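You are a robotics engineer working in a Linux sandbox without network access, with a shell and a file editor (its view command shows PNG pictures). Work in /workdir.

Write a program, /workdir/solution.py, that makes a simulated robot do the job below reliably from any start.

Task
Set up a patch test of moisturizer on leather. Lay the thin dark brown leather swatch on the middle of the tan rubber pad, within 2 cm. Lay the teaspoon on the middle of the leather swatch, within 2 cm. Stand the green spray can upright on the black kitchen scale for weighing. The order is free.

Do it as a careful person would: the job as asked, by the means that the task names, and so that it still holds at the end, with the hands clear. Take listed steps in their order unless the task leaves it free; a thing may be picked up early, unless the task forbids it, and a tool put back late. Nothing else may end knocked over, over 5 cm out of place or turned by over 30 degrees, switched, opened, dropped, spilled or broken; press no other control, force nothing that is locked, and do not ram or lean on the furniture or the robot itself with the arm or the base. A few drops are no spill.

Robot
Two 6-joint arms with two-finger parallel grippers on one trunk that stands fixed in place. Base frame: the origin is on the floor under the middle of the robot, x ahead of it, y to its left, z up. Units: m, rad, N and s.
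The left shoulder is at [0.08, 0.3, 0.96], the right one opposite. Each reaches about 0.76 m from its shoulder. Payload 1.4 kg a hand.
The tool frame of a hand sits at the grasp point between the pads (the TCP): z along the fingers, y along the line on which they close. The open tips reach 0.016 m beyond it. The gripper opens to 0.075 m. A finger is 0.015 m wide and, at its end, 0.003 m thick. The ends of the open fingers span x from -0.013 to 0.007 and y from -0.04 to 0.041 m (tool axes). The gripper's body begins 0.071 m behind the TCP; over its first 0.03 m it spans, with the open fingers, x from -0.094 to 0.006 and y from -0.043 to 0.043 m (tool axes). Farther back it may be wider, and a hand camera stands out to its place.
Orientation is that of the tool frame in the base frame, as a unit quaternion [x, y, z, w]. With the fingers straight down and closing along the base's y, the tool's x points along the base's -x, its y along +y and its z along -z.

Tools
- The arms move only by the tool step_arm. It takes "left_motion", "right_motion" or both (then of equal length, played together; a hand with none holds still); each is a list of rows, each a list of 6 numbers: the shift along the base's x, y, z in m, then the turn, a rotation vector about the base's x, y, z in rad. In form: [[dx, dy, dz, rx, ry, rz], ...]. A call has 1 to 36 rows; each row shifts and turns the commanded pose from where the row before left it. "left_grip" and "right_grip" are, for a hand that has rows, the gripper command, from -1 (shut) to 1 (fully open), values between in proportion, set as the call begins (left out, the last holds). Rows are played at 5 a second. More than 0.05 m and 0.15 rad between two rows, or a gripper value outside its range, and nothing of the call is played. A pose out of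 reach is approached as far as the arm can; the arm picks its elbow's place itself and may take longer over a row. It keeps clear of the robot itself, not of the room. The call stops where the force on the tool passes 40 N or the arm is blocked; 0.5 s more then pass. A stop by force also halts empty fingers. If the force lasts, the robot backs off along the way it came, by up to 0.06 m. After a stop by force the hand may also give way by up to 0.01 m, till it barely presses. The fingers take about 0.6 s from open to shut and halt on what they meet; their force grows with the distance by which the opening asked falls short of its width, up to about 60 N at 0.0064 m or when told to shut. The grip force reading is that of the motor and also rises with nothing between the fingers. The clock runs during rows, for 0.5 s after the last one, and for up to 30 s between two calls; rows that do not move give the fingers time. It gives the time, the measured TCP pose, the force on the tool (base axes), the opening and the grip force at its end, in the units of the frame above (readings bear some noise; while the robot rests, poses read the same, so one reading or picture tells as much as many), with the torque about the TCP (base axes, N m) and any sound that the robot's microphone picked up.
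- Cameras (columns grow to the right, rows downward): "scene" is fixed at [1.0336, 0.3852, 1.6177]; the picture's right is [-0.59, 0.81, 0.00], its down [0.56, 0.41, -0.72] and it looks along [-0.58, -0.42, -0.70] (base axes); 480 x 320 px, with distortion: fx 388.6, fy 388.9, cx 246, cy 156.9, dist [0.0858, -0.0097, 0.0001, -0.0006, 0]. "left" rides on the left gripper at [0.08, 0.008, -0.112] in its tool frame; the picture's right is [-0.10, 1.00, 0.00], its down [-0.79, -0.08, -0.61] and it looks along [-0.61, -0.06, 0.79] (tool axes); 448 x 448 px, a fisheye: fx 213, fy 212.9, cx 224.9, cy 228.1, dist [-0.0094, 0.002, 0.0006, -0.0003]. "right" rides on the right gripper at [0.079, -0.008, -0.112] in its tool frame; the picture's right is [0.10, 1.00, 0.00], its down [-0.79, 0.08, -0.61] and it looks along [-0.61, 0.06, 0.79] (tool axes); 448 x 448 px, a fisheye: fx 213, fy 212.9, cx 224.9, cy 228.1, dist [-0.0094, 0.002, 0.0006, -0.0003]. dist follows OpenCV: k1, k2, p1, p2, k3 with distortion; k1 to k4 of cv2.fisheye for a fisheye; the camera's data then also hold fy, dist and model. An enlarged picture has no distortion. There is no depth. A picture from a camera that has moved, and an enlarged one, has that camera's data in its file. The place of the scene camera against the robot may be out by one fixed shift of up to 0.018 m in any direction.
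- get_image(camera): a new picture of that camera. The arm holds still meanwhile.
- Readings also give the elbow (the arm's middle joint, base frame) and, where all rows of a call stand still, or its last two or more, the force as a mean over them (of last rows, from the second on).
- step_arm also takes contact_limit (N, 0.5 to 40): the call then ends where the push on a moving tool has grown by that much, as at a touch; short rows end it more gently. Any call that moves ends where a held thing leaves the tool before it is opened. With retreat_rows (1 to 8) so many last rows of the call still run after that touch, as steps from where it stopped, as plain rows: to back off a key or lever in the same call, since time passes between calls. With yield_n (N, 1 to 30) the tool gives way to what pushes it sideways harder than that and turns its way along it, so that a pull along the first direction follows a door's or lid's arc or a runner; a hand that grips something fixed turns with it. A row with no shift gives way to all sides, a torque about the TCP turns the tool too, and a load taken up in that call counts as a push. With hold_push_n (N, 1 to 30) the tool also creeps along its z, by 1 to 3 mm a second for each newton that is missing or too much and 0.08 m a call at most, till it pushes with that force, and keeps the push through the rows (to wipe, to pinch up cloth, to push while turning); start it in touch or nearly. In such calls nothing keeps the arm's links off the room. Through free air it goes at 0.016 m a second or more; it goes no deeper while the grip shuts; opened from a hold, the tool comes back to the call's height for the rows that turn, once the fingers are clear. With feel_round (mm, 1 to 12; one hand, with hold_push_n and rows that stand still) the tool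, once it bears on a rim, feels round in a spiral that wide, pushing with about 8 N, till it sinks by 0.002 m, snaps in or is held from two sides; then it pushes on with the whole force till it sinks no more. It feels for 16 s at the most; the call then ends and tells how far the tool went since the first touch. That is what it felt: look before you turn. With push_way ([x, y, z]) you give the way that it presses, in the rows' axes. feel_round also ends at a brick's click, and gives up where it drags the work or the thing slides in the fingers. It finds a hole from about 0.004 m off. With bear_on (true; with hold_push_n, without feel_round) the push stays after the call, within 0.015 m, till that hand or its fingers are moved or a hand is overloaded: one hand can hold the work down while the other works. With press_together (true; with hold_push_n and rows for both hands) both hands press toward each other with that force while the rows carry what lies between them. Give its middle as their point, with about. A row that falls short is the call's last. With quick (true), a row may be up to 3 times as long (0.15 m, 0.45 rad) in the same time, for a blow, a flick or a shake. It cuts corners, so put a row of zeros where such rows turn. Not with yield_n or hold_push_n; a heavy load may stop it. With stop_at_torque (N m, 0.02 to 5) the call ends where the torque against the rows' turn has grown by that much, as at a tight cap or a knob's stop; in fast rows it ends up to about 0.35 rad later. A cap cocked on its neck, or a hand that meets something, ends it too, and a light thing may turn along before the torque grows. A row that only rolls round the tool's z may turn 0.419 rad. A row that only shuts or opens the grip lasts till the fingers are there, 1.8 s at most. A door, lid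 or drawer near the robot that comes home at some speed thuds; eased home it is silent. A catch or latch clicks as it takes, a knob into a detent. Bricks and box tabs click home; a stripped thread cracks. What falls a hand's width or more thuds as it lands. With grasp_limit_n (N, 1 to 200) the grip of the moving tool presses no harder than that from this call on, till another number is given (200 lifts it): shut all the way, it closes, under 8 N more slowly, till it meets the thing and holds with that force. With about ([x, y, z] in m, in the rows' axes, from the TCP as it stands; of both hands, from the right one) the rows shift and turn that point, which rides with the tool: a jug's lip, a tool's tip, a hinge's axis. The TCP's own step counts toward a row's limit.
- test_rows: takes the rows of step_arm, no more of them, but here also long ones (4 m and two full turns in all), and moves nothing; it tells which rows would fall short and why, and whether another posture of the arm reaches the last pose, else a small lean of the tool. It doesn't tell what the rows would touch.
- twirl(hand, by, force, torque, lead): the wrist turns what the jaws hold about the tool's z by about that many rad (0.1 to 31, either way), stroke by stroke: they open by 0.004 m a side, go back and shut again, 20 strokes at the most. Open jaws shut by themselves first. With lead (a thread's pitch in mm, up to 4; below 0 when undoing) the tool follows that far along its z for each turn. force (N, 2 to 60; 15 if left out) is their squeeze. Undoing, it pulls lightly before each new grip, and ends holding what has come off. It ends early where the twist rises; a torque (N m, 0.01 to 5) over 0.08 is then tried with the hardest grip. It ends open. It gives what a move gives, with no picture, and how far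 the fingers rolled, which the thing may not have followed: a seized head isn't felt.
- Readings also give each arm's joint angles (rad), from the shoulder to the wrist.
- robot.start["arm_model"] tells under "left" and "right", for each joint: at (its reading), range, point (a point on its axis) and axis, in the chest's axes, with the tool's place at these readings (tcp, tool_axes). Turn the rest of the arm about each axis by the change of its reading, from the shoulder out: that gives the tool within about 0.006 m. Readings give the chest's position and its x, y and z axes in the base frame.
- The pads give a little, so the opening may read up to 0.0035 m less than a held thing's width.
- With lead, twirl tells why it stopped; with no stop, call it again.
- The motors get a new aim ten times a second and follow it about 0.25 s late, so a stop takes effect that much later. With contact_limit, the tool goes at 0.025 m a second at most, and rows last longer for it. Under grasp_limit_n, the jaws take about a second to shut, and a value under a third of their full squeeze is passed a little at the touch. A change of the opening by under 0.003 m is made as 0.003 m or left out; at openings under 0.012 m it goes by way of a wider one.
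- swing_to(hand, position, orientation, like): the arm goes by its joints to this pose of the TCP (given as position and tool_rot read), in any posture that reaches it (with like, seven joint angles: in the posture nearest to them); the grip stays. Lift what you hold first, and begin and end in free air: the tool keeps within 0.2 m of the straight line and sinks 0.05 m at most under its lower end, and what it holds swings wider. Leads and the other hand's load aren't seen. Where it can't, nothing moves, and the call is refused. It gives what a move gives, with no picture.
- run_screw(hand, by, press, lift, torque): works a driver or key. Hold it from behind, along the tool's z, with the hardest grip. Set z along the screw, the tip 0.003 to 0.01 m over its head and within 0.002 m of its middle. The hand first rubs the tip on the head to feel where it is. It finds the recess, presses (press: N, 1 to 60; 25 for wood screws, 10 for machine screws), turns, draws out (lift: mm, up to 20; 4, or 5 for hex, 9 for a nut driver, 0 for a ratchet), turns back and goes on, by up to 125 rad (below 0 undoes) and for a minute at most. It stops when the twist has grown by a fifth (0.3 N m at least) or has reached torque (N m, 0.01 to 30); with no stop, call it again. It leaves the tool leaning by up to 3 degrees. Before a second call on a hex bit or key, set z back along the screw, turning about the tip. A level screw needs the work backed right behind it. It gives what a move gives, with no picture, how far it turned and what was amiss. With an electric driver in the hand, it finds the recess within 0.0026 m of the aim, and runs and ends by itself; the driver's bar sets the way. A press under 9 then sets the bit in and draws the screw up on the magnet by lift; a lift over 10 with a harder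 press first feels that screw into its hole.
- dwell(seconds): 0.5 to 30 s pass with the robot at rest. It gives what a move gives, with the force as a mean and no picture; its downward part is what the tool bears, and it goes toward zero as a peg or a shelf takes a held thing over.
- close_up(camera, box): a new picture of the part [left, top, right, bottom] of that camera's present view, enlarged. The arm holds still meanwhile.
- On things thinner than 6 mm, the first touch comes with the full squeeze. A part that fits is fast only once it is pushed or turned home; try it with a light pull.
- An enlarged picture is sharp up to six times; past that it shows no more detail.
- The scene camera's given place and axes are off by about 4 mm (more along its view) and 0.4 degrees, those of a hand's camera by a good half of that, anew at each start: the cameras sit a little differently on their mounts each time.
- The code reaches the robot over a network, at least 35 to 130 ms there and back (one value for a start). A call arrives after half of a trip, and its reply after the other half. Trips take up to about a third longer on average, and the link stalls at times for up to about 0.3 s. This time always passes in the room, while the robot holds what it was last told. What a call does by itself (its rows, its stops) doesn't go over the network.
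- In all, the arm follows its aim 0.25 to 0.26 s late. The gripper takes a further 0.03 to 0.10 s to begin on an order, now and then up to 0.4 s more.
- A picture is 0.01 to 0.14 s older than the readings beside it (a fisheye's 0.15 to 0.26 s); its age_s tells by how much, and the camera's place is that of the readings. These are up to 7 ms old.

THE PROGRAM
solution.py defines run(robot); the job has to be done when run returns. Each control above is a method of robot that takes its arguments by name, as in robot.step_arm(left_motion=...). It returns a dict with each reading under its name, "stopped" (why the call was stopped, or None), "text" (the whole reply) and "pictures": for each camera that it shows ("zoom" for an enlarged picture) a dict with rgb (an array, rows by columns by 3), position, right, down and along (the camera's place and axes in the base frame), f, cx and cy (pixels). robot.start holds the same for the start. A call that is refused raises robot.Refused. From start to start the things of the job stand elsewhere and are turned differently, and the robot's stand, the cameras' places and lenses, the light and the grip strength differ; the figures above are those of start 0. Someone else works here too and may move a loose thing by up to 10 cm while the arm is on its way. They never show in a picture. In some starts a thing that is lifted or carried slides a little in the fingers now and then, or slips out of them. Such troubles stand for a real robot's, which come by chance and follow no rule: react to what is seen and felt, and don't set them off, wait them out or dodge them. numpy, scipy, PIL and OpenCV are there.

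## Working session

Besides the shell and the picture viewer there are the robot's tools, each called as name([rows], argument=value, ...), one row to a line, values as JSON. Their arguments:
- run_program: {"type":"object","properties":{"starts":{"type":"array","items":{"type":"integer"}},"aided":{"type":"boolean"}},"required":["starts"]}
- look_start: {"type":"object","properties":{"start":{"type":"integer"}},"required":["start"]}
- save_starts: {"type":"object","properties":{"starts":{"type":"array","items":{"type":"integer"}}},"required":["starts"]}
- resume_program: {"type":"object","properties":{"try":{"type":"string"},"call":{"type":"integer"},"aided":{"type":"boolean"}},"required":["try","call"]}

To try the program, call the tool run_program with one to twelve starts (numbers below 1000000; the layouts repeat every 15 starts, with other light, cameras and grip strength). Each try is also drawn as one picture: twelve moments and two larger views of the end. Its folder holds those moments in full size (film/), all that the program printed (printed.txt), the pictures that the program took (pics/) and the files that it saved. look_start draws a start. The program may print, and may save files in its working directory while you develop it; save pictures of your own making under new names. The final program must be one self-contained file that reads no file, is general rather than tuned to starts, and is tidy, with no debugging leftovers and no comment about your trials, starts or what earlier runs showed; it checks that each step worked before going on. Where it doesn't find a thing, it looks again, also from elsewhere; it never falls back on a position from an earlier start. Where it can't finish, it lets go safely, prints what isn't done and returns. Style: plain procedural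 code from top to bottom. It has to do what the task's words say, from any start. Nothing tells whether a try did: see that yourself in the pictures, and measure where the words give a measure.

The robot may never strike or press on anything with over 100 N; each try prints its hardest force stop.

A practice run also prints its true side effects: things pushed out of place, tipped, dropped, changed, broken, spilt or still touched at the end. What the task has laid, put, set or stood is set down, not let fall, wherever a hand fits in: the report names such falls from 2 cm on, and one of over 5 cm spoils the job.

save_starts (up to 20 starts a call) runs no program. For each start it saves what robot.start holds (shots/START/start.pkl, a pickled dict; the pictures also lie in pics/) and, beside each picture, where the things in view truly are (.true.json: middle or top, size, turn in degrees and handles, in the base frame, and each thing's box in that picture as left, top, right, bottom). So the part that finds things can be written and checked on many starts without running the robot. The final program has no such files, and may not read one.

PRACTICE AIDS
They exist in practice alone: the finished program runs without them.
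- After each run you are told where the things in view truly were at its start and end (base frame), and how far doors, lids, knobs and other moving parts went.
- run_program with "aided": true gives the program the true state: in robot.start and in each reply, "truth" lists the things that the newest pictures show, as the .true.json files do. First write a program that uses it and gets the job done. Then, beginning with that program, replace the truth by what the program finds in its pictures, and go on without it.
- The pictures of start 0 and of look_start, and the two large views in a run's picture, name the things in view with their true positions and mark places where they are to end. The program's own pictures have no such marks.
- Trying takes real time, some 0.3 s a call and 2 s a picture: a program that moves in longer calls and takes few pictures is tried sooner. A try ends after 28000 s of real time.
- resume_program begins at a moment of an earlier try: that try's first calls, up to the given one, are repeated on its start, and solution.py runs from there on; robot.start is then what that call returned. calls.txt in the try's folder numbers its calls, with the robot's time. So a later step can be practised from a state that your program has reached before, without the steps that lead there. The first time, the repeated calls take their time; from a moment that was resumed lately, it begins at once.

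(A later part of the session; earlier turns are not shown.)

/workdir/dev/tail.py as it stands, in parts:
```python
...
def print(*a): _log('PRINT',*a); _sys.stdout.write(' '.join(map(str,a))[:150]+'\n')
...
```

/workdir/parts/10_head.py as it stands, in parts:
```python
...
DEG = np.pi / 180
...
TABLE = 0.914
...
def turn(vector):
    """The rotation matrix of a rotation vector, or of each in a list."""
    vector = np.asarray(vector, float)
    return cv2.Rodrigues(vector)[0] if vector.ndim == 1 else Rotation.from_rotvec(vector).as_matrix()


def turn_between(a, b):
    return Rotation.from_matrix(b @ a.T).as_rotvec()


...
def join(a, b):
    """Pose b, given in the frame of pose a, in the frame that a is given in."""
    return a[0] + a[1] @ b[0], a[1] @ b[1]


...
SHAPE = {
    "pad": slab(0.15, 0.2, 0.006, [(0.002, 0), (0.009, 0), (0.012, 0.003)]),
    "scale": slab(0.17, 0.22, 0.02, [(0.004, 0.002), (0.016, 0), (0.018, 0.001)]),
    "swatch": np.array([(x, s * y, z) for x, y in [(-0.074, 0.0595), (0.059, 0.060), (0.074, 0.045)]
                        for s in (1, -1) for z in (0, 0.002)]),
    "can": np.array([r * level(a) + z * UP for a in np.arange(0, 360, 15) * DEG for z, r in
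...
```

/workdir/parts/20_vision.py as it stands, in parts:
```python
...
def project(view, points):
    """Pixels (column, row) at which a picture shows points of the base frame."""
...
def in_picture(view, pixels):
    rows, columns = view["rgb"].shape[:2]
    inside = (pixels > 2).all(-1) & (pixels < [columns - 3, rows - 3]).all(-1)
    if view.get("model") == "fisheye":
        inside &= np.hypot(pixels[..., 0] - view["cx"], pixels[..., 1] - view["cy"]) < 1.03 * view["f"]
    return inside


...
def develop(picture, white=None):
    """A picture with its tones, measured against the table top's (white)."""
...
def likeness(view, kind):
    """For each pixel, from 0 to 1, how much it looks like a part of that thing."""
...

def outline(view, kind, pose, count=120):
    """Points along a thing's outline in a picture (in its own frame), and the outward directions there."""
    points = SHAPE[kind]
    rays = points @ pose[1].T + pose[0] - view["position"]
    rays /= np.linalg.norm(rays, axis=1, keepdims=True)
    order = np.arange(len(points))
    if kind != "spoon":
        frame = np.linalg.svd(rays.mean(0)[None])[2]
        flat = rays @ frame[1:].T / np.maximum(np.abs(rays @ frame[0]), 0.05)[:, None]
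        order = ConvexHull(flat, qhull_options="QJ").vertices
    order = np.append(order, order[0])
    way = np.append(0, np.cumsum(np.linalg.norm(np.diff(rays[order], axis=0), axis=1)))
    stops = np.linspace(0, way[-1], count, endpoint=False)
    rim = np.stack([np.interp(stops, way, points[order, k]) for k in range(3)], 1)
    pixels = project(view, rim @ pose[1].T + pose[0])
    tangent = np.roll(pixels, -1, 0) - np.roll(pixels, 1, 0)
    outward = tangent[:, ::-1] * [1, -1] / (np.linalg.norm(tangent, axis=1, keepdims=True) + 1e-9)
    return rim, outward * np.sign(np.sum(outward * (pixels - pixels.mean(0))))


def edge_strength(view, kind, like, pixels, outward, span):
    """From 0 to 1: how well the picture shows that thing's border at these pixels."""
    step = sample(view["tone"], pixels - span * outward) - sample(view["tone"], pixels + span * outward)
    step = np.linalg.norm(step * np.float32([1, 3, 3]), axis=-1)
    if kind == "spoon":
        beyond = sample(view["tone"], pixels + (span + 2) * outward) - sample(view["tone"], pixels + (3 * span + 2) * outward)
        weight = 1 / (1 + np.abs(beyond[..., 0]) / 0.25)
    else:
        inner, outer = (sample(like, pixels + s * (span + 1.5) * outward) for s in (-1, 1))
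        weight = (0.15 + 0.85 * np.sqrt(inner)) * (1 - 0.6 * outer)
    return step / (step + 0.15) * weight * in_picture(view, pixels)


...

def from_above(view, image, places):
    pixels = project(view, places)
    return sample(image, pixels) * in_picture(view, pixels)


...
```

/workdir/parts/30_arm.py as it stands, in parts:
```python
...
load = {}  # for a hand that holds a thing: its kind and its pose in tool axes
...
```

```bash
cd /workdir; cat parts/30_arm.py parts/40_plan.py
```

```text
# ---------------------------------------------------------------- the arms

BASE = {"left": np.array([0.06, 0.3, 0.96]), "right": np.array([0.06, -0.3, 0.96])}
SHOULDER, UPPER_ARM, FOREARM, WRIST, ELBOW_BEND = 0.02, 0.264, 0.2522, 0.0738, 0.2395
WRIST_TO_TCP = np.array([0.044, 0.0, 0.167])
LOWEST = np.array([-2.5, -1.5, ELBOW_BEND + 0.1, -1.535, -1.535, -2.05])
HIGHEST = np.array([2.5, 2.05, 3.05, 1.535, 1.535, 2.05])
OPEN = 0.075
TIP = 0.016

# Balls (x, y, z, radius) that cover the gripper's body and the camera on its stalk, in tool axes.
HAND_BALLS = [(x, y, -0.085, 0.022) for x in (-0.012, -0.044, -0.076) for y in (-0.026, 0, 0.026)] + [
    (-0.044, 0, -0.13, 0.035), (-0.044, 0, -0.167, 0.035), (0.005, 0, -0.118, 0.01), (0.03, 0, -0.118, 0.01),
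    (0.055, 0, -0.118, 0.01), (0.083, 0, -0.117, 0.018)]

reading = {}  # the robot's latest readings
bias = {}  # for each hand: the shift and the turn from its pose as read to its pose as seen
world = {}  # the pose at which each thing was last seen
load = {}  # for a hand that holds a thing: its kind and its pose in tool axes


class Setback(Exception):
    """A step did not go as planned, and has to be begun again."""


def tool(hand):
    shift, twist = bias[hand]
    return (np.array(reading[hand + "_position"]) + shift,
            twist @ Rotation.from_quat(reading[hand + "_tool_rot"]).as_matrix())


def gap(hand):
    return reading[hand + "_finger_gap"]


def joints(hand, pose):
    """The six joint angles for a tool pose; None where it is too far away."""
    axes = bias[hand][1].T @ pose[1]
    wrist = pose[0] - bias[hand][0] - axes @ WRIST_TO_TCP - BASE[hand]
    swing = heading(wrist)
    flat = turn(-swing * UP) @ axes
    pitch = np.arctan2(-flat[2, 2], flat[0, 2])
    out = np.hypot(wrist[0], wrist[1]) - SHOULDER - WRIST * np.cos(pitch)
    up = wrist[2] + WRIST * np.sin(pitch)
    cosine = (out ** 2 + up ** 2 - UPPER_ARM ** 2 - FOREARM ** 2) / (2 * UPPER_ARM * FOREARM)
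    if abs(cosine) > 1:
        return None
    fold = np.arccos(cosine)
    lean = np.arctan2(out, up) - np.arctan2(FOREARM * np.sin(fold), UPPER_ARM + FOREARM * cosine)
    return np.array([swing, lean, fold + ELBOW_BEND, np.pi / 2 + pitch - lean - fold - ELBOW_BEND,
                     np.arcsin(np.clip(flat[1, 2], -1, 1)), np.arctan2(flat[1, 0], flat[1, 1])])


def posture(hand, q):
    """The tool pose for joint angles, and balls (x, y, z, radius) that cover the arm up to the wrist."""
    swing = turn(q[0] * UP)
    shoulder = BASE[hand] + bias[hand][0] + swing @ [SHOULDER, 0, 0]
    elbow = shoulder + swing @ turn([0, q[1], 0]) @ UP * UPPER_ARM
    knuckle = elbow + swing @ turn([0, q[1] + q[2] - ELBOW_BEND, 0]) @ UP * FOREARM
    link = swing @ turn([0, q[1] + q[2] + q[3], 0])
    wrist = knuckle + link @ UP * WRIST
    axes = link @ turn([-q[4], 0, 0]) @ turn(q[5] * UP)
    points = [*np.linspace(shoulder, elbow, 5)[2:], *np.linspace(elbow, knuckle, 6)[1:], wrist - 0.06 * link[:, 0]]
    return (wrist + axes @ WRIST_TO_TCP, bias[hand][1] @ axes), np.c_[points, np.full(len(points), 0.04)]


def arm_balls(hand, q, opening, held=None):
    """Balls that cover an arm, its hand and what it holds."""
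    pose, arm = posture(hand, q)
    balls = HAND_BALLS + [(x, side * (opening / 2 + y), z, radius) for side in (1, -1) for x, y, z, radius in
                          [(-0.002, 0, 0.011, 0.006), (-0.006, 0.002, -0.012, 0.009),
                           (-0.012, 0.006, -0.035, 0.013), (-0.022, 0.008, -0.056, 0.016)]]
    if held:
        cover = {"can": [(0, 0, z, 0.026) for z in (0.026, 0.07, 0.115, 0.16, 0.2)],
                 "swatch": [(x, y, 0, 0.004) for x in np.linspace(-0.07, 0.07, 7) for y in np.linspace(-0.056, 0.056, 6)],
                 "spoon": [(x, 0, 0.012, 0.012) for x in (-0.06, -0.03, 0.03, 0.06)]}[held[0]]
        balls = balls + [(*(held[1][0] + held[1][1] @ ball[:3]), ball[3]) for ball in cover]
    balls = np.array(balls)
    return np.vstack([arm, np.c_[balls[:, :3] @ pose[1].T + pose[0], balls[:, 3]]])


def obstacles(hand, without=()):
    """Upright blocks to keep clear of. Rows: x, y, yaw, half length, half width, rounding, bottom, top."""
    wall = min([-0.62] + [pose[0][1] - 0.1 for pose in world.values()])
    blocks = [(0, wall - 1, 0, 3, 1, 0, 0, 3), (-0.05, 0, 0, 0, 0, 0.06, 0, 3), (-1.25, 0, 0, 1, 3, 0, 0, 3)]
    if "table" not in without:
        blocks.append((0, 0, 0, 3, 3, 0, 0, TABLE))
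    sizes = {"pad": (0.075, 0.1, 0, 0.012), "scale": (0.085, 0.11, 0, 0.018), "swatch": (0.074, 0.06, 0, 0.003),
             "spoon": (0.06, 0, 0.015, 0.014), "pot": (0, 0, 0.037, 0.095), "can": (0, 0, 0.026, 0.225)}
    for kind, (place, axes) in world.items():
        if kind in without:
            continue
        if kind == "can" and axes[2, 2] < 0.7:
            blocks.append((*(place + 0.11 * axes[:, 2])[:2], heading(axes[:, 2]), 0.09, 0, 0.026, 0, place[2] + 0.026))
        else:
            blocks.append((*place[:2], heading(axes[:, 0]), *sizes[kind][:3], place[2], place[2] + sizes[kind][3]))
    other = "left" if hand == "right" else "right"
    blocks += [(x, y, 0, 0, 0, r, z - r, z + r) for x, y, z, r in arm_balls(other, present_joints(other), OPEN)]
    return np.array(blocks, float)


def present_joints(hand):
    q = reading[hand + "_joint angles"]
    found = joints(hand, tool(hand))
    return found if found is not None else np.array([heading(tool(hand)[0] - BASE[hand]), q[1], q[3], q[4], 0, 0])


def clearance(balls, blocks):
    dx, dy = balls[:, 0, None] - blocks[:, 0], balls[:, 1, None] - blocks[:, 1]
    cos, sin = np.cos(blocks[:, 2]), np.sin(blocks[:, 2])
    aside = np.hypot(np.maximum(np.abs(dx * cos + dy * sin) - blocks[:, 3], 0),
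                     np.maximum(np.abs(dy * cos - dx * sin) - blocks[:, 4], 0)) - blocks[:, 5]
    over = np.maximum(blocks[:, 6] - balls[:, 2, None], balls[:, 2, None] - blocks[:, 7])
    distance = np.hypot(np.maximum(aside, 0), np.maximum(over, 0)) + np.minimum(np.maximum(aside, over), 0)
    return float((distance - balls[:, 3, None]).min())


def room(hand, poses, blocks, opening, held=None):
    """The least room at these tool poses, to obstacles and to the joints' ends; below 0 where one fails."""
    angles = [joints(hand, pose) for pose in poses]
    if any(q is None for q in angles):
        return -1.0
    spare = 0.15 * min(np.minimum(q - LOWEST, HIGHEST - q).min() for q in angles)
    return spare if spare < 0 else min(spare, *(clearance(arm_balls(hand, q, opening, held), blocks) for q in angles))


def play(robot, hand, poses, opening=None, still=1, **options):
    """Lead the tool through poses. Gives why it was stopped, or None."""
    poses = [tool(hand)] + list(poses)
    rows = [[*map(float, b[0] - a[0]), *map(float, turn_between(a[1], b[1]))] for a, b in zip(poses, poses[1:])]
    rows += [[0.0] * 6] * still
    if opening is not None:
        options[hand + "_grip"] = float(2 * opening / OPEN - 1)
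    for first in range(0, len(rows), 36):
        reading.update(robot.step_arm(**{hand + "_motion": rows[first:first + 36]}, **options))
        if reading["stopped"]:
            break
    return reading["stopped"]


def straight(start, end, step):
    twist = turn_between(start[1], end[1])
    count = int(max(np.linalg.norm(end[0] - start[0]) / step, np.linalg.norm(twist) / min(5 * step, 0.12))) + 1
    return [(start[0] + (end[0] - start[0]) * t, turn(twist * t) @ start[1]) for t in np.arange(1, count + 1) / count]


def move(robot, hand, pose, step=0.015, within=0.003, opening=None):
    """Go straight to a pose, and make up for what the soft joints fall short."""
    for _ in range(3):
        stopped = play(robot, hand, straight(tool(hand), pose, step), opening)
        if stopped:
            raise Setback(f"the {hand} arm was stopped: {stopped}")
        if np.linalg.norm(tool(hand)[0] - pose[0]) < within:
            return
    if np.linalg.norm(tool(hand)[0] - pose[0]) > 0.015 + within:
        raise Setback(f"the {hand} arm does not get where it should")


def route(hand, goal, opening):
    """Joint angles along a short way to the goal that keeps clear of everything known."""
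    start, held = present_joints(hand), load.get(hand)
    blocks = obstacles(hand, held[:1] if held else ())

    def way(*stops):
        return np.vstack([np.linspace(a, b, int(np.abs(b - a).max() / 0.04) + 2)[1:] for a, b in zip(stops, stops[1:])])

    def shortfall(path):
        """How far the way comes nearer to things than it should; at its ends it may be as near as they are."""
        steps = np.arange(len(path))
        wanted = np.minimum(0.04, np.minimum(ends[0] + 0.002 * steps, ends[1] + 0.002 * steps[::-1]) - 0.004)
        return max(need - clearance(arm_balls(hand, q, opening, held), blocks) for q, need in zip(path, wanted))

    ends = [clearance(arm_balls(hand, q, opening, held), blocks) for q in (start, goal)]
    drawn_back = [np.array([0, -a, b, a - b + c, 0, 0]) for a, b, c in
                  [(0.2, 0, 0), (0.3, 0.4, 0), (0.5, 0.3, 0), (0.6, 0.8, 0), (0.9, 0.8, 0), (0.4, 0, -0.4)]]
    drawn_back = [np.zeros(6)] + drawn_back
    paths = [way(start, goal)] + [way(start, *np.clip([start + a, goal + b], LOWEST + 0.05, HIGHEST - 0.05), goal)
                                  for a, b in itertools.product(drawn_back, repeat=2)]
    rng = np.random.default_rng(0)
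    paths += [way(start, np.clip((start + goal) / 2 + rng.normal(size=6) * [0.3, 0.4, 0.4, 0.4, 0.2, 0], LOWEST + 0.05,
                                 HIGHEST - 0.05), goal) for _ in range(60)]
    best = (np.inf, None)
    for path in sorted(paths, key=len):
        best = min(best, (shortfall(path), path), key=lambda pair: pair[0])
        if best[0] <= 0:
            break
    if best[0] > max(0.0, min(*ends, 0.04) - 0.008):
        raise Setback(f"no clear way for the {hand} arm")
    return best[1]


def travel(robot, hand, pose, opening=None):
    """Go to a pose through free air."""
    goal, poses = joints(hand, pose), [tool(hand)]
    if goal is None:
        raise Setback(f"out of the {hand} arm's reach")
    path = [posture(hand, q)[0] for q in route(hand, goal, max(gap(hand), opening or 0))]
    step = 0.02 if hand in load else 0.04
    for here, ahead in zip(path, path[1:] + [None]):
        if (ahead is None or np.linalg.norm(ahead[0] - poses[-1][0]) > step
                or np.linalg.norm(turn_between(poses[-1][1], ahead[1])) > 0.11):
            poses += straight(poses[-1], here, step)
    stopped = play(robot, hand, poses[1:], opening)
    if stopped:
        raise Setback(f"the {hand} arm was stopped: {stopped}")
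    if np.linalg.norm(tool(hand)[0] - pose[0]) > 0.006:
        move(robot, hand, pose, within=0.006)


# ---------------------------------------------------------------- choosing grips

SWATCH_DIP, SWATCH_LETGO_DIP = 14 * DEG, 24 * DEG
CAN_GRIP_HEIGHT = 0.118


def best_of(options, what):
    """The option with the highest worth, from (room, liking, option); room counts up to 0.025."""
    options = [(min(spare, 0.025) + liking, option) for spare, liking, option in options if spare > 0.002]
    if not options:
        raise Setback(f"no way to {what}")
    return max(options, key=lambda pair: pair[0])


def awkward(hand, pose):
    """A small cost for a wrist that is bent sideways."""
    q = joints(hand, pose)
    return 0.0 if q is None else 0.005 * abs(q[4])


def yaws_toward(hand, place, step=10):
    return heading(place - BASE[hand]) + np.arange(-60, 61, step) * DEG


def swatch_laying(in_hand, yaw):
    """Tool poses that lay the held swatch on the pad's middle: far edge down, near edge down, fingers out."""
    laid = (at_height(world["pad"][0], PAD_TOP), turn(yaw * UP))
    flat = join(laid, inverse(in_hand))
    ahead = level(heading(flat[1][:, 2]))
    hinge = np.cross(UP, ahead)
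    far = laid[0] + ahead * (SHAPE["swatch"] @ laid[1].T @ ahead).max()
    dip = turn(SWATCH_DIP * hinge)
    leaning = (far + dip @ (flat[0] - far), dip @ flat[1])
    axes = pointing(heading(ahead), SWATCH_LETGO_DIP, np.sign(flat[1][2, 1]) * np.pi / 2)
    low = (at_height(flat[0] - 0.004 * ahead, PAD_TOP + 0.022), axes)
    return leaning, low, moved(low, -0.05 * ahead)


def plan_swatch_laying(hand, in_hand):
    """The worth of the best way to lay the held swatch, and the swatch's yaw for it."""
    blocks, options = obstacles(hand, ("swatch", "pad")), []
    ahead = heading(in_hand[1][2])
    for yaw in yaws_toward(hand, world["pad"][0]) - ahead:
        leaning, low, out = swatch_laying(in_hand, yaw)
        spare = min(room(hand, [moved(leaning, 0.02 * UP), moved(leaning, 0.07 * UP)], blocks, 0, ("swatch", in_hand)),
                    room(hand, [moved(pose, 0.01 * UP) for pose in (low, out)] + [moved(out, 0.1 * UP)], blocks, 0.02))
        askew = abs(np.cos(yaw - heading(world["pad"][1][:, 0])))
        options.append((spare, -awkward(hand, leaning) - 0.003 * askew, yaw))
    return best_of(options, "lay the swatch on the pad")


def plan_swatch_grip():
    """The hand and the tool pose, in the swatch's frame, to take it by its faces where it overhangs."""
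    swatch, options = world["swatch"], []
    sides = ConvexHull(SHAPE["swatch"][:, :2]).equations
    for hand in BASE:
        blocks = obstacles(hand, ("swatch", "pot"))
        for roll in (np.pi / 2, -np.pi / 2):
            grips = []
            for yaw, aside in itertools.product(yaws_toward(hand, swatch[0]), (-0.03, 0, 0.03)):
                ahead = swatch[1].T @ level(yaw)
                tip = aside * np.cross(UP, ahead) - np.sqrt(0.056 ** 2 - aside ** 2) * ahead
                inside = -(sides[:, :2] @ tip[:2] + sides[:, 2])
                depth = min(d / -(n @ ahead[:2]) for n, d in zip(sides[:, :2], inside) if n @ ahead[:2] < -1e-6)
                if depth < 0.022 or inside.min() < 0.016:
                    continue
                grip = (tip - (TIP + max(depth - 0.032, 0)) * ahead + 0.001 * UP, pointing(heading(ahead), 0, roll))
                pose = join(swatch, grip)
                spare = min(room(hand, [pose, backed(pose, 0.06), backed(pose, 0, 0.05)], blocks, 0.06),
                            room(hand, [backed(pose, 0.06, 0.05)], blocks, 0) - 0.005)
                grips.append((spare, -awkward(hand, pose) + 0.3 * min(depth, 0.03) - 0.05 * abs(aside), grip))
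            try:
                worth, grip = best_of(grips, "grip the swatch")
                options.append((1, worth + plan_swatch_laying(hand, inverse(grip))[0], (hand, grip)))
            except Setback:
                continue
    return best_of(options, "take the swatch to the pad")[1]


def scale_pan():
    """The middle of the weighing pan. The scale's display is at its -y end."""
    return join(world["scale"], (np.array([0, 0.018, 0.018]), np.eye(3)))[0]


def plan_can_standing(hand, in_hand):
    """The worth of the best way to stand the held can on the scale, and the tool pose for it."""
    blocks, options = obstacles(hand, ("can", "scale")), []
    for dx, dy in itertools.product(np.arange(-0.04, 0.041, 0.01), (-0.032, -0.016, 0, 0.016, 0.032)):
        foot = scale_pan() + world["scale"][1] @ [dx, dy, 0]
        for yaw in heading(foot - BASE[hand]) + np.arange(-30, 31, 7.5) * DEG:
            pose = join((foot, turn((yaw - heading(in_hand[1][2])) * UP)), inverse(in_hand))
            spare = room(hand, [pose, moved(pose, 0.025 * UP), backed(pose, 0.06, 0.02)], blocks, OPEN)
            options.append((spare, -awkward(hand, pose) - 0.3 * np.hypot(dx, dy) ** 2 / 0.05, pose))
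    return best_of(options, "stand the can on the scale")


def plan_can_grip():
    """The hand and the tool pose, in the can's frame, to take it round its body."""
    can, options = world["can"], []
    for hand, pitch in itertools.product(BASE, np.array([0, 4, 8, 12, 16]) * DEG):
        blocks, grips = obstacles(hand, ("can",)), []
        for yaw in yaws_toward(hand, can[0]):
            pose = (can[0] + CAN_GRIP_HEIGHT * UP, pointing(yaw, pitch))
            path = [moved(pose, -back * level(yaw)) for back in (0, 0.05, 0.1)] + [moved(pose, 0.04 * UP)]
            grips.append((room(hand, path, blocks, OPEN), -awkward(hand, pose), join(inverse(can), pose)))
        try:
            worth, grip = best_of(grips, "grip the can")
            options.append((1, worth + plan_can_standing(hand, inverse(grip))[0], (hand, grip)))
        except Setback:
            continue
    return best_of(options, "take the can to the scale")[1]


def plan_spoon_laying(hand, in_hand):
    """The worth of the best way to lay the held spoon on the swatch's middle, and the tool pose for it."""
    blocks, options = obstacles(hand, ("spoon", "swatch", "pad", "table")), []
    for yaw in np.arange(0, 360, 10) * DEG:
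        pose = join((world["swatch"][0] + 0.002 * UP, turn(yaw * UP)), inverse(in_hand))
        spare = room(hand, [pose, backed(pose, 0.03, 0.04)], blocks, 0.03, ("spoon", in_hand))
        across = abs(np.sin(yaw - heading(world["swatch"][1][:, 0])))
        options.append((spare, -awkward(hand, pose) - 0.012 * max(across - 0.5, 0), pose))
    return best_of(options, "lay the spoon on the swatch")


def plan_spoon_grip():
    """The hand and the tool pose, in the spoon's frame, to pinch the arch of its handle."""
    spoon, options = world["spoon"], []
    for hand, pitch, yaw, roll in itertools.product(BASE, np.arange(45, 91, 5) * DEG, (0, np.pi), (0, np.pi)):
        axes = pointing(yaw, pitch, roll)
        grip = (np.array([-0.004, 0, 0.002]) - TIP * axes[:, 2], axes)
        pose = join(spoon, grip)
        spare = room(hand, [pose, backed(pose, 0.03, 0.04)], obstacles(hand, ("spoon", "swatch", "pad", "table")), 0.04)
        try:
            if spare > 0:
                liking = plan_spoon_laying(hand, inverse(grip))[0] - awkward(hand, pose) - 0.01 * abs(pitch - 70 * DEG)
                options.append((spare, liking, (hand, grip)))
        except Setback:
            continue
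    return best_of(options, "take the spoon to the swatch")[1]
```

```bash
cd /workdir; cat parts/50_find.py parts/60_steps.py dev/tail.py dev/build.sh dev/fits.py
```

```text
# ---------------------------------------------------------------- finding things

ENOUGH = {"pad": 0.45, "scale": 0.45, "swatch": 0.45, "can": 0.5, "spoon": 0.7}  # least share of the outline
NEARBY = (0.008, 0.008, 0.008, 0, 0, 0.06)
white = {}  # the table top's tone in the scene camera


def scene_view(robot):
    view = develop(robot.get_image(camera="scene")["pictures"]["scene"])
    white["scene"] = view["white"]
    return view


def close_view(robot, kind, pose, margin=0.03):
    """The scene camera's enlarged picture of a thing; None where that place is out of its sight."""
    camera = robot.start["pictures"]["scene"]
    pixels = project(camera, SHAPE[kind] @ pose[1].T + pose[0])
    border = margin * camera["f"] / np.linalg.norm(pose[0] - camera["position"])
    corners = np.clip([pixels.min(0) - border, pixels.max(0) + border], 0, camera["rgb"].shape[1::-1])
    if (corners[1] - corners[0]).min() < 20:
        return None
    reply = robot.close_up(camera="scene", box=[int(v) for v in corners.ravel()])
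    return develop(reply["pictures"]["zoom"], white["scene"])


def surface(kind, place):
    """The height of what a thing at this place rests on."""
    if kind == "swatch" and place[2] > TABLE + 0.055:
        return POT_TOP
    below = {"swatch": (0.074, 0.06), "scale": (0.085, 0.11), "pad": (0.075, 0.1)}
    for other, half in below.items():
        if kind not in ("pad", "scale", other) and other in world and world[other][0][2] < TABLE + 0.03:
            if (np.abs((place - world[other][0]) @ world[other][1])[:2] < half).all():
                return world[other][0][2] + SHAPE[other][:, 2].max()
    return TABLE


def resting(view, kind, pose):
    """A fitted pose slid along the line of sight onto what the thing rests on."""
    ray = pose[0] + pose[1] @ SHAPE[kind].mean(0) - view["position"]
    return moved(pose, ray * (surface(kind, pose[0]) - pose[0][2]) / ray[2])


def face_scale(view, pose):
    """The scale's pose turned so that its display is at the -y end."""
    strip = np.array([[(x, y, 0.018) for x in np.linspace(-0.025, 0.025, 15) for y in (-0.09, -0.085, -0.08)]])
    poses = [pose, (pose[0], turn(np.pi * UP) @ pose[1])]
    tones = [sample(view["tone"], project(view, strip @ axes.T + place))[0] for place, axes in poses]
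    return poses[int(np.argmax([np.mean(tone[:, 0] - 4 * tone[:, 1]) for tone in tones]))]


def measure(robot, kind, guess, spread=NEARBY):
    """A resting thing's pose from a close view near the guess, and the share of its outline seen."""
    view = close_view(robot, kind, guess)
    if view is None:
        return guess, 0.0
    pose, share = fit(view, kind, guess, spread)
    if kind == "swatch":
        pose, share = max([(pose, share), fit(view, kind, (pose[0], turn(np.pi * UP) @ pose[1]), NEARBY)], key=lambda f: f[1])
    pose = resting(view, kind, pose)
    return face_scale(view, pose) if kind == "scale" else pose, share


def guesses(view, kind):
    """Rough poses of a thing from a whole picture, the likeliest first."""
    heights = {"swatch": (POT_TOP, PAD_TOP), "spoon": (TABLE, PAD_TOP)}.get(kind, (TABLE,))
    found = sorted((c for z in heights for c in candidates(view, kind, z)), key=lambda c: -c[0])
    spread = (0.025, 0.025, 0.005, 0, 0, 0) if kind == "can" else (0.005, 0.005, 0.005, 0, 0, 0.06)
    fits = [(score, *fit(view, kind, pose, spread)) for score, pose in found[:4] if score > 0.25 * found[0][0]]
    return [pose for score, pose, share in sorted(fits, key=lambda f: -f[0] ** 0.5 * f[2])]


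def find(robot, kind, view):
    """Search a whole scene picture for a thing and note its pose. Tells whether it was found."""
    for guess in guesses(view, kind)[:3]:
        pose, share = measure(robot, kind, guess)
        if share >= ENOUGH[kind]:
            world[kind] = pose
            return True
    return False


def confirm(robot, kind):
    """Raise a setback where a thing is seen to have left its place."""
    before = world[kind]
    pose, share = measure(robot, kind, before)
    if share >= 0.6 * ENOUGH[kind] and apart(pose[0], before[0]) < 0.005:
        return
    if find(robot, kind, scene_view(robot)) and apart(world[kind][0], before[0]) > 0.008:
        raise Setback(f"the {kind} has been moved")
    world[kind] = before


def hand_view(robot, hand):
    """The hand camera's picture, with the camera where the tool is taken to be."""
    picture = dict(robot.get_image(camera=hand)["pictures"][hand])
    place, twist = np.array(reading[hand + "_position"]), bias[hand][1]
    picture["position"] = tool(hand)[0] + twist @ (picture["position"] - place)
    for axis in ("right", "down", "along"):
        picture[axis] = twist @ picture[axis]
    return develop(picture)


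def locate_hand(robot, hand, kind, spread):
    """Correct where the tool is taken to be, by how its camera sees a thing of known pose."""
    seen, share = fit(hand_view(robot, hand), kind, world[kind], spread)
    if share < ENOUGH[kind]:
        raise Setback(f"the {hand} hand does not see the {kind} where it should be")
    now = tool(hand)
    true = join(join(world[kind], inverse(seen)), now)
    bias[hand] = (bias[hand][0] + true[0] - now[0], true[1] @ now[1].T @ bias[hand][1])


def survey(robot):
    view = scene_view(robot)
    for kind in ("pad", "scale", "swatch", "can", "spoon"):
        if not find(robot, kind, view):
            raise Setback(f"the {kind} is not to be seen")
    if world["swatch"][0][2] > TABLE + 0.055:
        world["pot"] = (at_height(world["swatch"][0], TABLE), np.eye(3))


# ---------------------------------------------------------------- the steps

def park(robot, hand):
    goal = np.array([0.5 if hand == "left" else -0.2, -0.35, 1.75, 1.2, 0, 0])
    if np.abs(present_joints(hand) - goal).max() > 0.1:
        travel(robot, hand, posture(hand, goal)[0])
    bias[hand] = (bias[hand][0], np.eye(3))


def grip(robot, hand, kind):
    play(robot, hand, [], opening=0, still=5)
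    load[hand] = (kind, join(inverse(tool(hand)), world[kind]))


def probe(robot, hand, depth):
    for _ in range(int(depth / 0.002)):
        play(robot, hand, [moved(tool(hand), -0.002 * UP)], still=2)


def take_swatch(robot):
    hand, hold = plan_swatch_grip()
    pose = join(world["swatch"], hold)
    travel(robot, hand, backed(pose, 0.06, 0.05), opening=0)
    confirm(robot, "swatch")
    locate_hand(robot, hand, "swatch", (0.013, 0.013, 0.008, 0.035, 0.035, 0.04))
    move(robot, hand, backed(pose, 0.05), opening=0.06)
    confirm(robot, "swatch")
    move(robot, hand, pose, step=0.01, within=0.002)
    confirm(robot, "swatch")
    grip(robot, hand, "swatch")
    move(robot, hand, moved(pose, 0.035 * UP), within=0.01)


def see_load(robot, hand, spread):
    kind, in_hand = load[hand]
    guess = join(tool(hand), in_hand)
    view = close_view(robot, kind, guess)
    pose, share = fit(view, kind, guess, spread)
    if share >= ENOUGH[kind]:
        load[hand] = (kind, join(inverse(tool(hand)), pose))
    return share


def lay_swatch(robot, hand):
    yaw = plan_swatch_laying(hand, load[hand][1])[1]
    leaning = swatch_laying(load[hand][1], yaw)[0]
    travel(robot, hand, moved(leaning, 0.05 * UP))
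    confirm(robot, "pad")
    locate_hand(robot, hand, "pad", (0.01, 0.01, 0.008, 0.035, 0.035, 0.04))
    move(robot, hand, moved(leaning, 0.015 * UP))
    see_load(robot, hand, (0.008, 0.008, 0.001, 0.02, 0.02, 0.08))
    leaning, low, out = swatch_laying(load[hand][1], yaw)
    move(robot, hand, leaning, step=0.006)
    see_load(robot, hand, (0.008, 0.008, 0.001, 0.02, 0.02, 0.08))
    del load[hand]
    world["swatch"] = (at_height(world["pad"][0], PAD_TOP), turn(yaw * UP))
    move(robot, hand, low, step=0.005, opening=0.024)
    measure(robot, "swatch", world["swatch"])
    move(robot, hand, out, step=0.008, within=0.01)
    move(robot, hand, moved(out, 0.08 * UP), within=0.02)


def take_can(robot):
    hand, hold = plan_can_grip()
    pose = join(world["can"], hold)
    ahead = level(heading(pose[1][:, 2]))
    travel(robot, hand, moved(pose, -0.1 * ahead + 0.02 * UP), opening=OPEN)
    confirm(robot, "can")
    locate_hand(robot, hand, "can", (0.013, 0.013, 0.008, 0.035, 0.035, 0))
    move(robot, hand, moved(pose, -0.05 * ahead))
    locate_hand(robot, hand, "can", (0.005, 0.005, 0.004, 0.015, 0.015, 0))
    move(robot, hand, moved(pose, -0.045 * ahead), within=0.002)
    move(robot, hand, pose, step=0.01)
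    locate_hand(robot, hand, "can", (0.004, 0.004, 0.003, 0.01, 0.01, 0))
    move(robot, hand, pose, step=0.01)
    grip(robot, hand, "can")
    move(robot, hand, moved(pose, 0.04 * UP), within=0.01)


def stand_can(robot, hand):
    pose = plan_can_standing(hand, load[hand][1])[1]
    travel(robot, hand, moved(pose, 0.025 * UP))
    confirm(robot, "scale")
    see_load(robot, hand, (0.005, 0.005, 0.005, 0.05, 0.05, 0))
    hand_view(robot, hand)
    move(robot, hand, moved(pose, 0.012 * UP), step=0.008)
    probe(robot, hand, 0.03)
    world["can"] = join(tool(hand), load.pop(hand)[1])
    play(robot, hand, [], opening=OPEN, still=4)
    move(robot, hand, backed(tool(hand), 0.065, 0.02), step=0.01, within=0.02)


def take_spoon(robot):
    hand, hold = plan_spoon_grip()
    pose = join(world["spoon"], hold)
    travel(robot, hand, backed(pose, 0.03, 0.03), opening=0.045)
    confirm(robot, "spoon")
    locate_hand(robot, hand, "spoon", (0.012, 0.012, 0.005, 0.03, 0.03, 0.05))
    move(robot, hand, moved(pose, 0.012 * UP), step=0.008)
    locate_hand(robot, hand, "spoon", (0.006, 0.006, 0.004, 0.02, 0.02, 0.03))
    move(robot, hand, moved(pose, 0.008 * UP), step=0.008, within=0.002)
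    probe(robot, hand, 0.024)
    hand_view(robot, hand)
    grip(robot, hand, "spoon")
    move(robot, hand, moved(pose, 0.04 * UP), within=0.01)
    hand_view(robot, hand)


def lay_spoon(robot, hand):
    pose = plan_spoon_laying(hand, load[hand][1])[1]
    travel(robot, hand, moved(pose, 0.03 * UP))
    hand_view(robot, hand)
    see_load(robot, hand, (0.006, 0.006, 0.002, 0.05, 0.05, 0.05))
    pose = plan_spoon_laying(hand, load[hand][1])[1]
    move(robot, hand, moved(pose, 0.012 * UP), step=0.008)
    play(robot, hand, straight(tool(hand), moved(tool(hand), -0.03 * UP), 0.002), contact_limit=5)
    world["spoon"] = join(tool(hand), load.pop(hand)[1])
    play(robot, hand, [], opening=0.025, still=4)
    move(robot, hand, backed(tool(hand), 0.02, 0.04), step=0.01, within=0.02)


def run(robot):
    reading.update(robot.start)
    for hand in BASE:
        bias[hand] = (np.zeros(3), np.eye(3))
    for hand in BASE:
        if tool(hand)[0][2] < 0.99:
            move(robot, hand, (at_height(tool(hand)[0], 1.0), tool(hand)[1]), step=0.03, within=0.02)
        park(robot, hand)
    for take, put in ((take_swatch, lay_swatch), (take_can, stand_can), (take_spoon, lay_spoon)):
        survey(robot)
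        take(robot)
        hand = next(iter(load))
        put(robot, hand)
        park(robot, hand)
    survey(robot)

# ---- development logging ----
import sys as _sys, pickle as _pickle, traceback as _tb
_LOG=open('log.txt','w'); _FITS=[]; _T={}
_NAME={'pad':'silicone swatch pad','swatch':'dry leather swatch','can':'aloe moisturizer spray','scale':'kitchen scale pan','spoon':'teaspoon','pot':'cotton bud pot'}
def _log(*a): _LOG.write(' '.join(str(x) for x in a)+'\n'); _LOG.flush()
def _mm(v): return '['+' '.join(f'{x*1e3:.0f}' for x in v)+']'
def _who():
    n=[f.name for f in _tb.extract_stack()[:-2] if not f.name.startswith(('_','<')) and f.name not in('run','play')]
    return '>'.join(n[-3:])
_fit0=fit
def fit(view,kind,guess,spread):
    p,s=_fit0(view,kind,guess,spread); cam={'fisheye':'hand','radial':'scene',None:'zoom'}[view.get('model')]
    if cam!='scene':
        _log(f'  fit#{len(_FITS)} {cam} {kind} {_who()} q={s:.2f} at {_mm(p[0])} d={_mm(p[0]-guess[0])} rot={np.round(turn_between(guess[1],p[1])/DEG).astype(int)}')
        _FITS.append(dict(view={k:v for k,v in view.items() if k!='tone'},kind=kind,guess=guess,spread=spread,pose=p,share=s,who=_who()))
    return p,s
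class _R:
    def __init__(s,r): s._r=r; s.start=r.start; s.Refused=r.Refused; s.n=0
    def __getattr__(s,n):
        f=getattr(s._r,n)
        def _g(**k):
            r=f(**k); s.n+=1
            if n=='step_arm':
                for h in BASE:
                    if h+'_motion' in k:
                        m=np.array(k[h+'_motion']); ex=[l for l in r['text'].split('\n') if not l.startswith(('left_','right_','chest','clock')) and 'allow a turn' not in l]
                        _log(f"c{s.n} t{r['clock']} {_who()} {h[0]} n{len(m)} d={_mm(m.sum(0)[:3])} p={_mm(np.array(r[h+'_position'])+bias[h][0])} z={r[h+'_position'][2]:.4f} F={r.get(h+'_mean force',r[h+'_wrist_force'])} gap={r[h+'_finger_gap']}/{r[h+'_finger_force']}",r['stopped'] or '',*ex)
            for t in r.get('truth') or []:
                for kk,nn in _NAME.items():
                    if t['name']==nn:
                        v=(t.get('centre',t.get('top')),t.get('yaw'),t.get('tilt'),t.get('foot_top_z'))
                        if _T.get(kk)!=v: _T[kk]=v; _log('    TRUE',kk,*v)
            return r
        return _g
_run0=run
def print(*a): _log('PRINT',*a); _sys.stdout.write(' '.join(map(str,a))[:150]+'\n')
def run(robot):
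    try: _run0(_R(robot))
    except Exception:
        _log(_tb.format_exc()); _sys.stdout.write(_tb.format_exc()[-300:])
    finally:
        _log('bias',{h:(_mm(b[0])) for h,b in bias.items()})
        _pickle.dump(_FITS,open('fits.pkl','wb'))
#!/bin/bash
cd /workdir; cat parts/*.py > solution.py; [ "$1" = final ] || cat dev/tail.py >> solution.py; python3 -m py_compile solution.py; rm -rf __pycache__
import sys,glob,pickle
for f in ('parts/10_head.py','parts/20_vision.py'): exec(open('/workdir/'+f).read())
ims=[]
for a in sys.argv[1:]:
    run,ids=a.split(':'); F=pickle.load(open(f'/workdir/runs/{run}/fits.pkl','rb'))
    for i in ([n for n,f in enumerate(F) if f['view'].get('model')] if ids=='hand' else map(int,ids.split(','))):
        f=F[i]; v=f['view']; im=v['rgb'][...,::-1].copy()
        for p,c in ((f['guess'],(0,0,255)),(f['pose'],(0,255,0))):
            for u in project(v,outline(v,f['kind'],p,70)[0]@p[1].T+p[0]): cv2.circle(im,(int(round(u[0])),int(round(u[1]))),0,c,-1)
        im=cv2.copyMakeBorder(im[:340],0,max(0,340-im.shape[0]),0,480-im.shape[1],0)
        cv2.putText(im,f"{run[-7:]} #{i} {f['kind']} {f['share']:.2f}",(4,14),0,.45,(0,255,255),1); ims.append(im)
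c=min(3,len(ims))
while len(ims)%c: ims.append(ims[0]*0)
cv2.imwrite('/workdir/dev/m.png',np.vstack([np.hstack(ims[i:i+c]) for i in range(0,len(ims),c)]))
```

```bash
cd /workdir; python3 dev/fits.py 007_start0:6,8,9,11,13,14; ls runs/007_start0 runs/007_start0/*/
```

```text
runs/007_start0:
calls.txt
film
film.png
fits.pkl
log.txt
pics
printed.txt
solution.py

runs/007_start0/film/:
00_0s.png
01_5s.png
02_5s.png
03_7s.png
04_13s.png
05_18s.png
06_18s.png
07_24s.png
08_30s.png
09_36s.png
10_36s.png
11_38s.png

runs/007_start0/pics/:
000_left.json
000_left.png
000_right.json
000_right.png
000_scene.json
000_scene.png
006_scene.json
006_scene.png
007_zoom.json
007_zoom.png
008_zoom.json
008_zoom.png
009_zoom.json
009_zoom.png
010_zoom.json
010_zoom.png
011_zoom.json
011_zoom.png
016_zoom.json
016_zoom.png
017_left.json
017_left.png
020_zoom.json
020_zoom.png
024_zoom.json
024_zoom.png
034_zoom.json
034_zoom.png
035_left.json
035_left.png
```

View /workdir/dev/m.png

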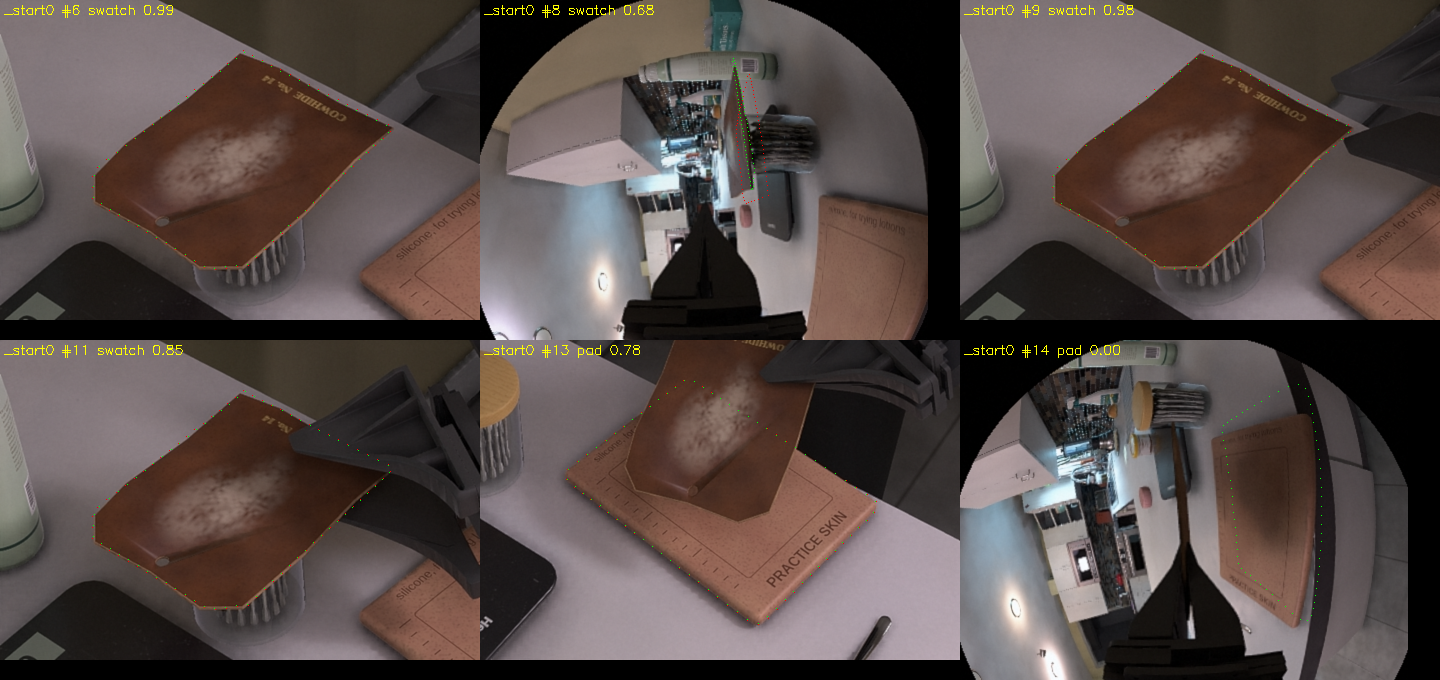

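```bash
cd /workdir; python3 - <<'E'
s=open('parts/20_vision.py').read()
a=s.index('def outline('); b=s.index('def edge_strength')
s=s[:a]+'''def outline(view, kind, pose, count=120):
    """Points along a thing's outline in a picture, and the outward directions there."""
    points = SHAPE[kind] @ pose[1].T + pose[0]
    rays = points - view["position"]
    rays /= np.linalg.norm(rays, axis=1, keepdims=True)
    order = np.arange(len(points))
    if kind != "spoon":
        frame = np.linalg.svd(rays.mean(0)[None])[2]
        flat = rays @ frame[1:].T / np.maximum(np.abs(rays @ frame[0]), 0.05)[:, None]
        order = ConvexHull(flat, qhull_options="QJ").vertices
    order = np.append(order, order[0])
    way = np.append(0, np.cumsum(np.linalg.norm(np.diff(rays[order], axis=0), axis=1)))
    stops = np.linspace(0, way[-1], count, endpoint=False)
    rim = np.stack([np.interp(stops, way, points[order, k]) for k in range(3)], 1)
    pixels = project(view, rim)
    tangent = np.roll(pixels, -1, 0) - np.roll(pixels, 1, 0)
    outward = tangent[:, ::-1] * [1, -1] / (np.linalg.norm(tangent, axis=1, keepdims=True) + 1e-9)
    return rim, outward * np.sign(np.sum(outward * (pixels - pixels.mean(0))))


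'''+s[b:]
a=s.index('def fit('); b=s.index('def from_above')
s=s[:a]+'''def fit_together(view, things, pivot, spread):
    """Lay the outlines of things on a picture, by one shift and one turn about a pivot, each within its spread.

    Gives that move as a pose, and for each thing the share of its outline that lies on clear edges.
    """
    spread, like = np.array(spread, float), {kind: likeness(view, kind) for kind in things}

    def change(x):
        axes = turn(x[3:] * spread[3:])
        return pivot + x[:3] * spread[:3] - axes @ pivot, axes

    def shown(rim, xs):
        points = (rim - pivot) @ turn(xs[:, 3:] * spread[3:]).transpose(0, 2, 1)
        return project(view, points + (pivot + xs[:, :3] * spread[:3])[:, None])

    def edges(kind, x, reach):
        """Along an outline: how far off the nearest edge is, how clear it is, and how x moves the outline."""
        rim, outward = outline(view, kind, join(change(x), things[kind]))
        pixels = shown((rim - change(x)[0]) @ change(x)[1], x + np.vstack([np.zeros(6), 0.01 * np.eye(6)]))
        steps = np.linspace(-reach, reach, 41)
        strength = edge_strength(view, kind, like[kind], pixels[0][:, None] + steps[:, None] * outward[:, None],
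                                 outward[:, None], 1.0)
        crest = np.maximum(strength - 0.85 * strength.max(1, keepdims=True), 0)
        crest *= np.abs(steps - steps[strength.argmax(1), None]) < 2
        return (crest @ steps / (crest.sum(1) + 1e-9), np.minimum(strength.max(1) / 0.3, 1) ** 2,
                np.sum((pixels[1:] - pixels[0]) * outward, -1).T / 0.01, in_picture(view, pixels[0]))

    trials = np.random.default_rng(0).normal(size=(6000, 6))
    scores = -0.003 * (trials ** 2).sum(1)
    for kind, pose in things.items():
        rim, outward = outline(view, kind, pose, 80 // len(things) ** 0.5 // 1 > 0 and int(80 / len(things) ** 0.5))
        scores += edge_strength(view, kind, like[kind], shown(rim, trials), outward, 2.5).mean(1)
    slack = [[max(1.2, 0.0015 * len(things) ** 0.5 * view["f"] / np.linalg.norm(pose[0] - view["position"]))]
             for pose in things.values()]
    best = (0.0, np.zeros(6), np.zeros(len(things)))
    for x in trials[np.argsort(-scores)[:6]]:
        for reach in (4, 4, 3, 3, 2, 2) if list(things) == ["spoon"] else (12, 9, 6, 4, 3, 3):
            miss, clear, slope, inside = map(np.concatenate, zip(*(edges(kind, x, reach) for kind in things)))
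            step = np.zeros(6)
            for _ in range(4):
                weight = 0.2 * clear / (1 + ((miss - slope @ step) / (0.5 + reach / 4)) ** 2)
                step = np.linalg.solve(slope.T * weight @ slope + np.eye(6), slope.T @ (weight * miss) - x)
            x = x + step
        on_edge = clear.reshape(len(things), -1) * (np.abs(miss - slope @ step).reshape(len(things), -1) < slack)
        shares = on_edge.mean(1) / np.maximum(inside.reshape(len(things), -1).mean(1), 0.75)
        if shares.sum() > best[0] and np.abs(x).max() < 5:
            best = (shares.sum(), x, shares)
    return change(best[1]), dict(zip(things, map(float, best[2])))


def fit(view, kind, guess, spread):
    """A thing's pose in a picture, near a guess, and the share of its outline that is seen."""
    change, shares = fit_together(view, {kind: guess}, guess[0], spread)
    return join(change, guess), shares[kind]


'''+s[b:]
s=s.replace("80 // len(things) ** 0.5 // 1 > 0 and int(80 / len(things) ** 0.5)","int(80 / len(things) ** 0.5)")
open('parts/20_vision.py','w').write(s)
E
cat > dev/t9.py <<'E'
import pickle,time
for f in ('parts/10_head.py','parts/20_vision.py'): exec(open('/workdir/'+f).read())
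F=pickle.load(open('runs/007_start0/fits.pkl','rb'))
W={'pad':F[13]['guess'],'scale':(F[1]['pose'][0]+[.004,.006,0],F[1]['pose'][1]),'swatch':F[8]['guess'],'can':F[4]['pose']}
W['scale'][0][2]=TABLE; W['can'][0][2]=TABLE
v=develop(F[8]['view'],F[8]['view']['white'])
t=time.time()
ch,sh=fit_together(v,W,v['position'],(.012,.012,.008,.05,.05,.05)); print(time.time()-t,sh,join(ch,(v['position'],np.eye(3)))[0]-v['position'],turn_between(np.eye(3),ch[1])/DEG)
im=v['rgb'][...,::-1].copy(); im=cv2.resize(im,None,fx=2,fy=2)
for k,p in W.items():
    for q,c in ((p,(0,0,255)),(join(ch,p),(0,255,0))):
        for u in project(v,outline(v,k,q,70)[0]): cv2.circle(im,(int(round(2*u[0]+.5)),int(round(2*u[1]+.5))),1,c,-1)
cv2.imwrite('dev/m.png',im)
E
python3 dev/t9.py
```

```text
0.3047933578491211 {'pad': 0.8000000317891439, 'scale': 0.2978896498680115, 'swatch': 0.5838156342506409, 'can': 0.7657119631767273} [-0.01082653  0.00139774  0.00349787] [-0.37467243 -2.91073768 -1.66579354]
```

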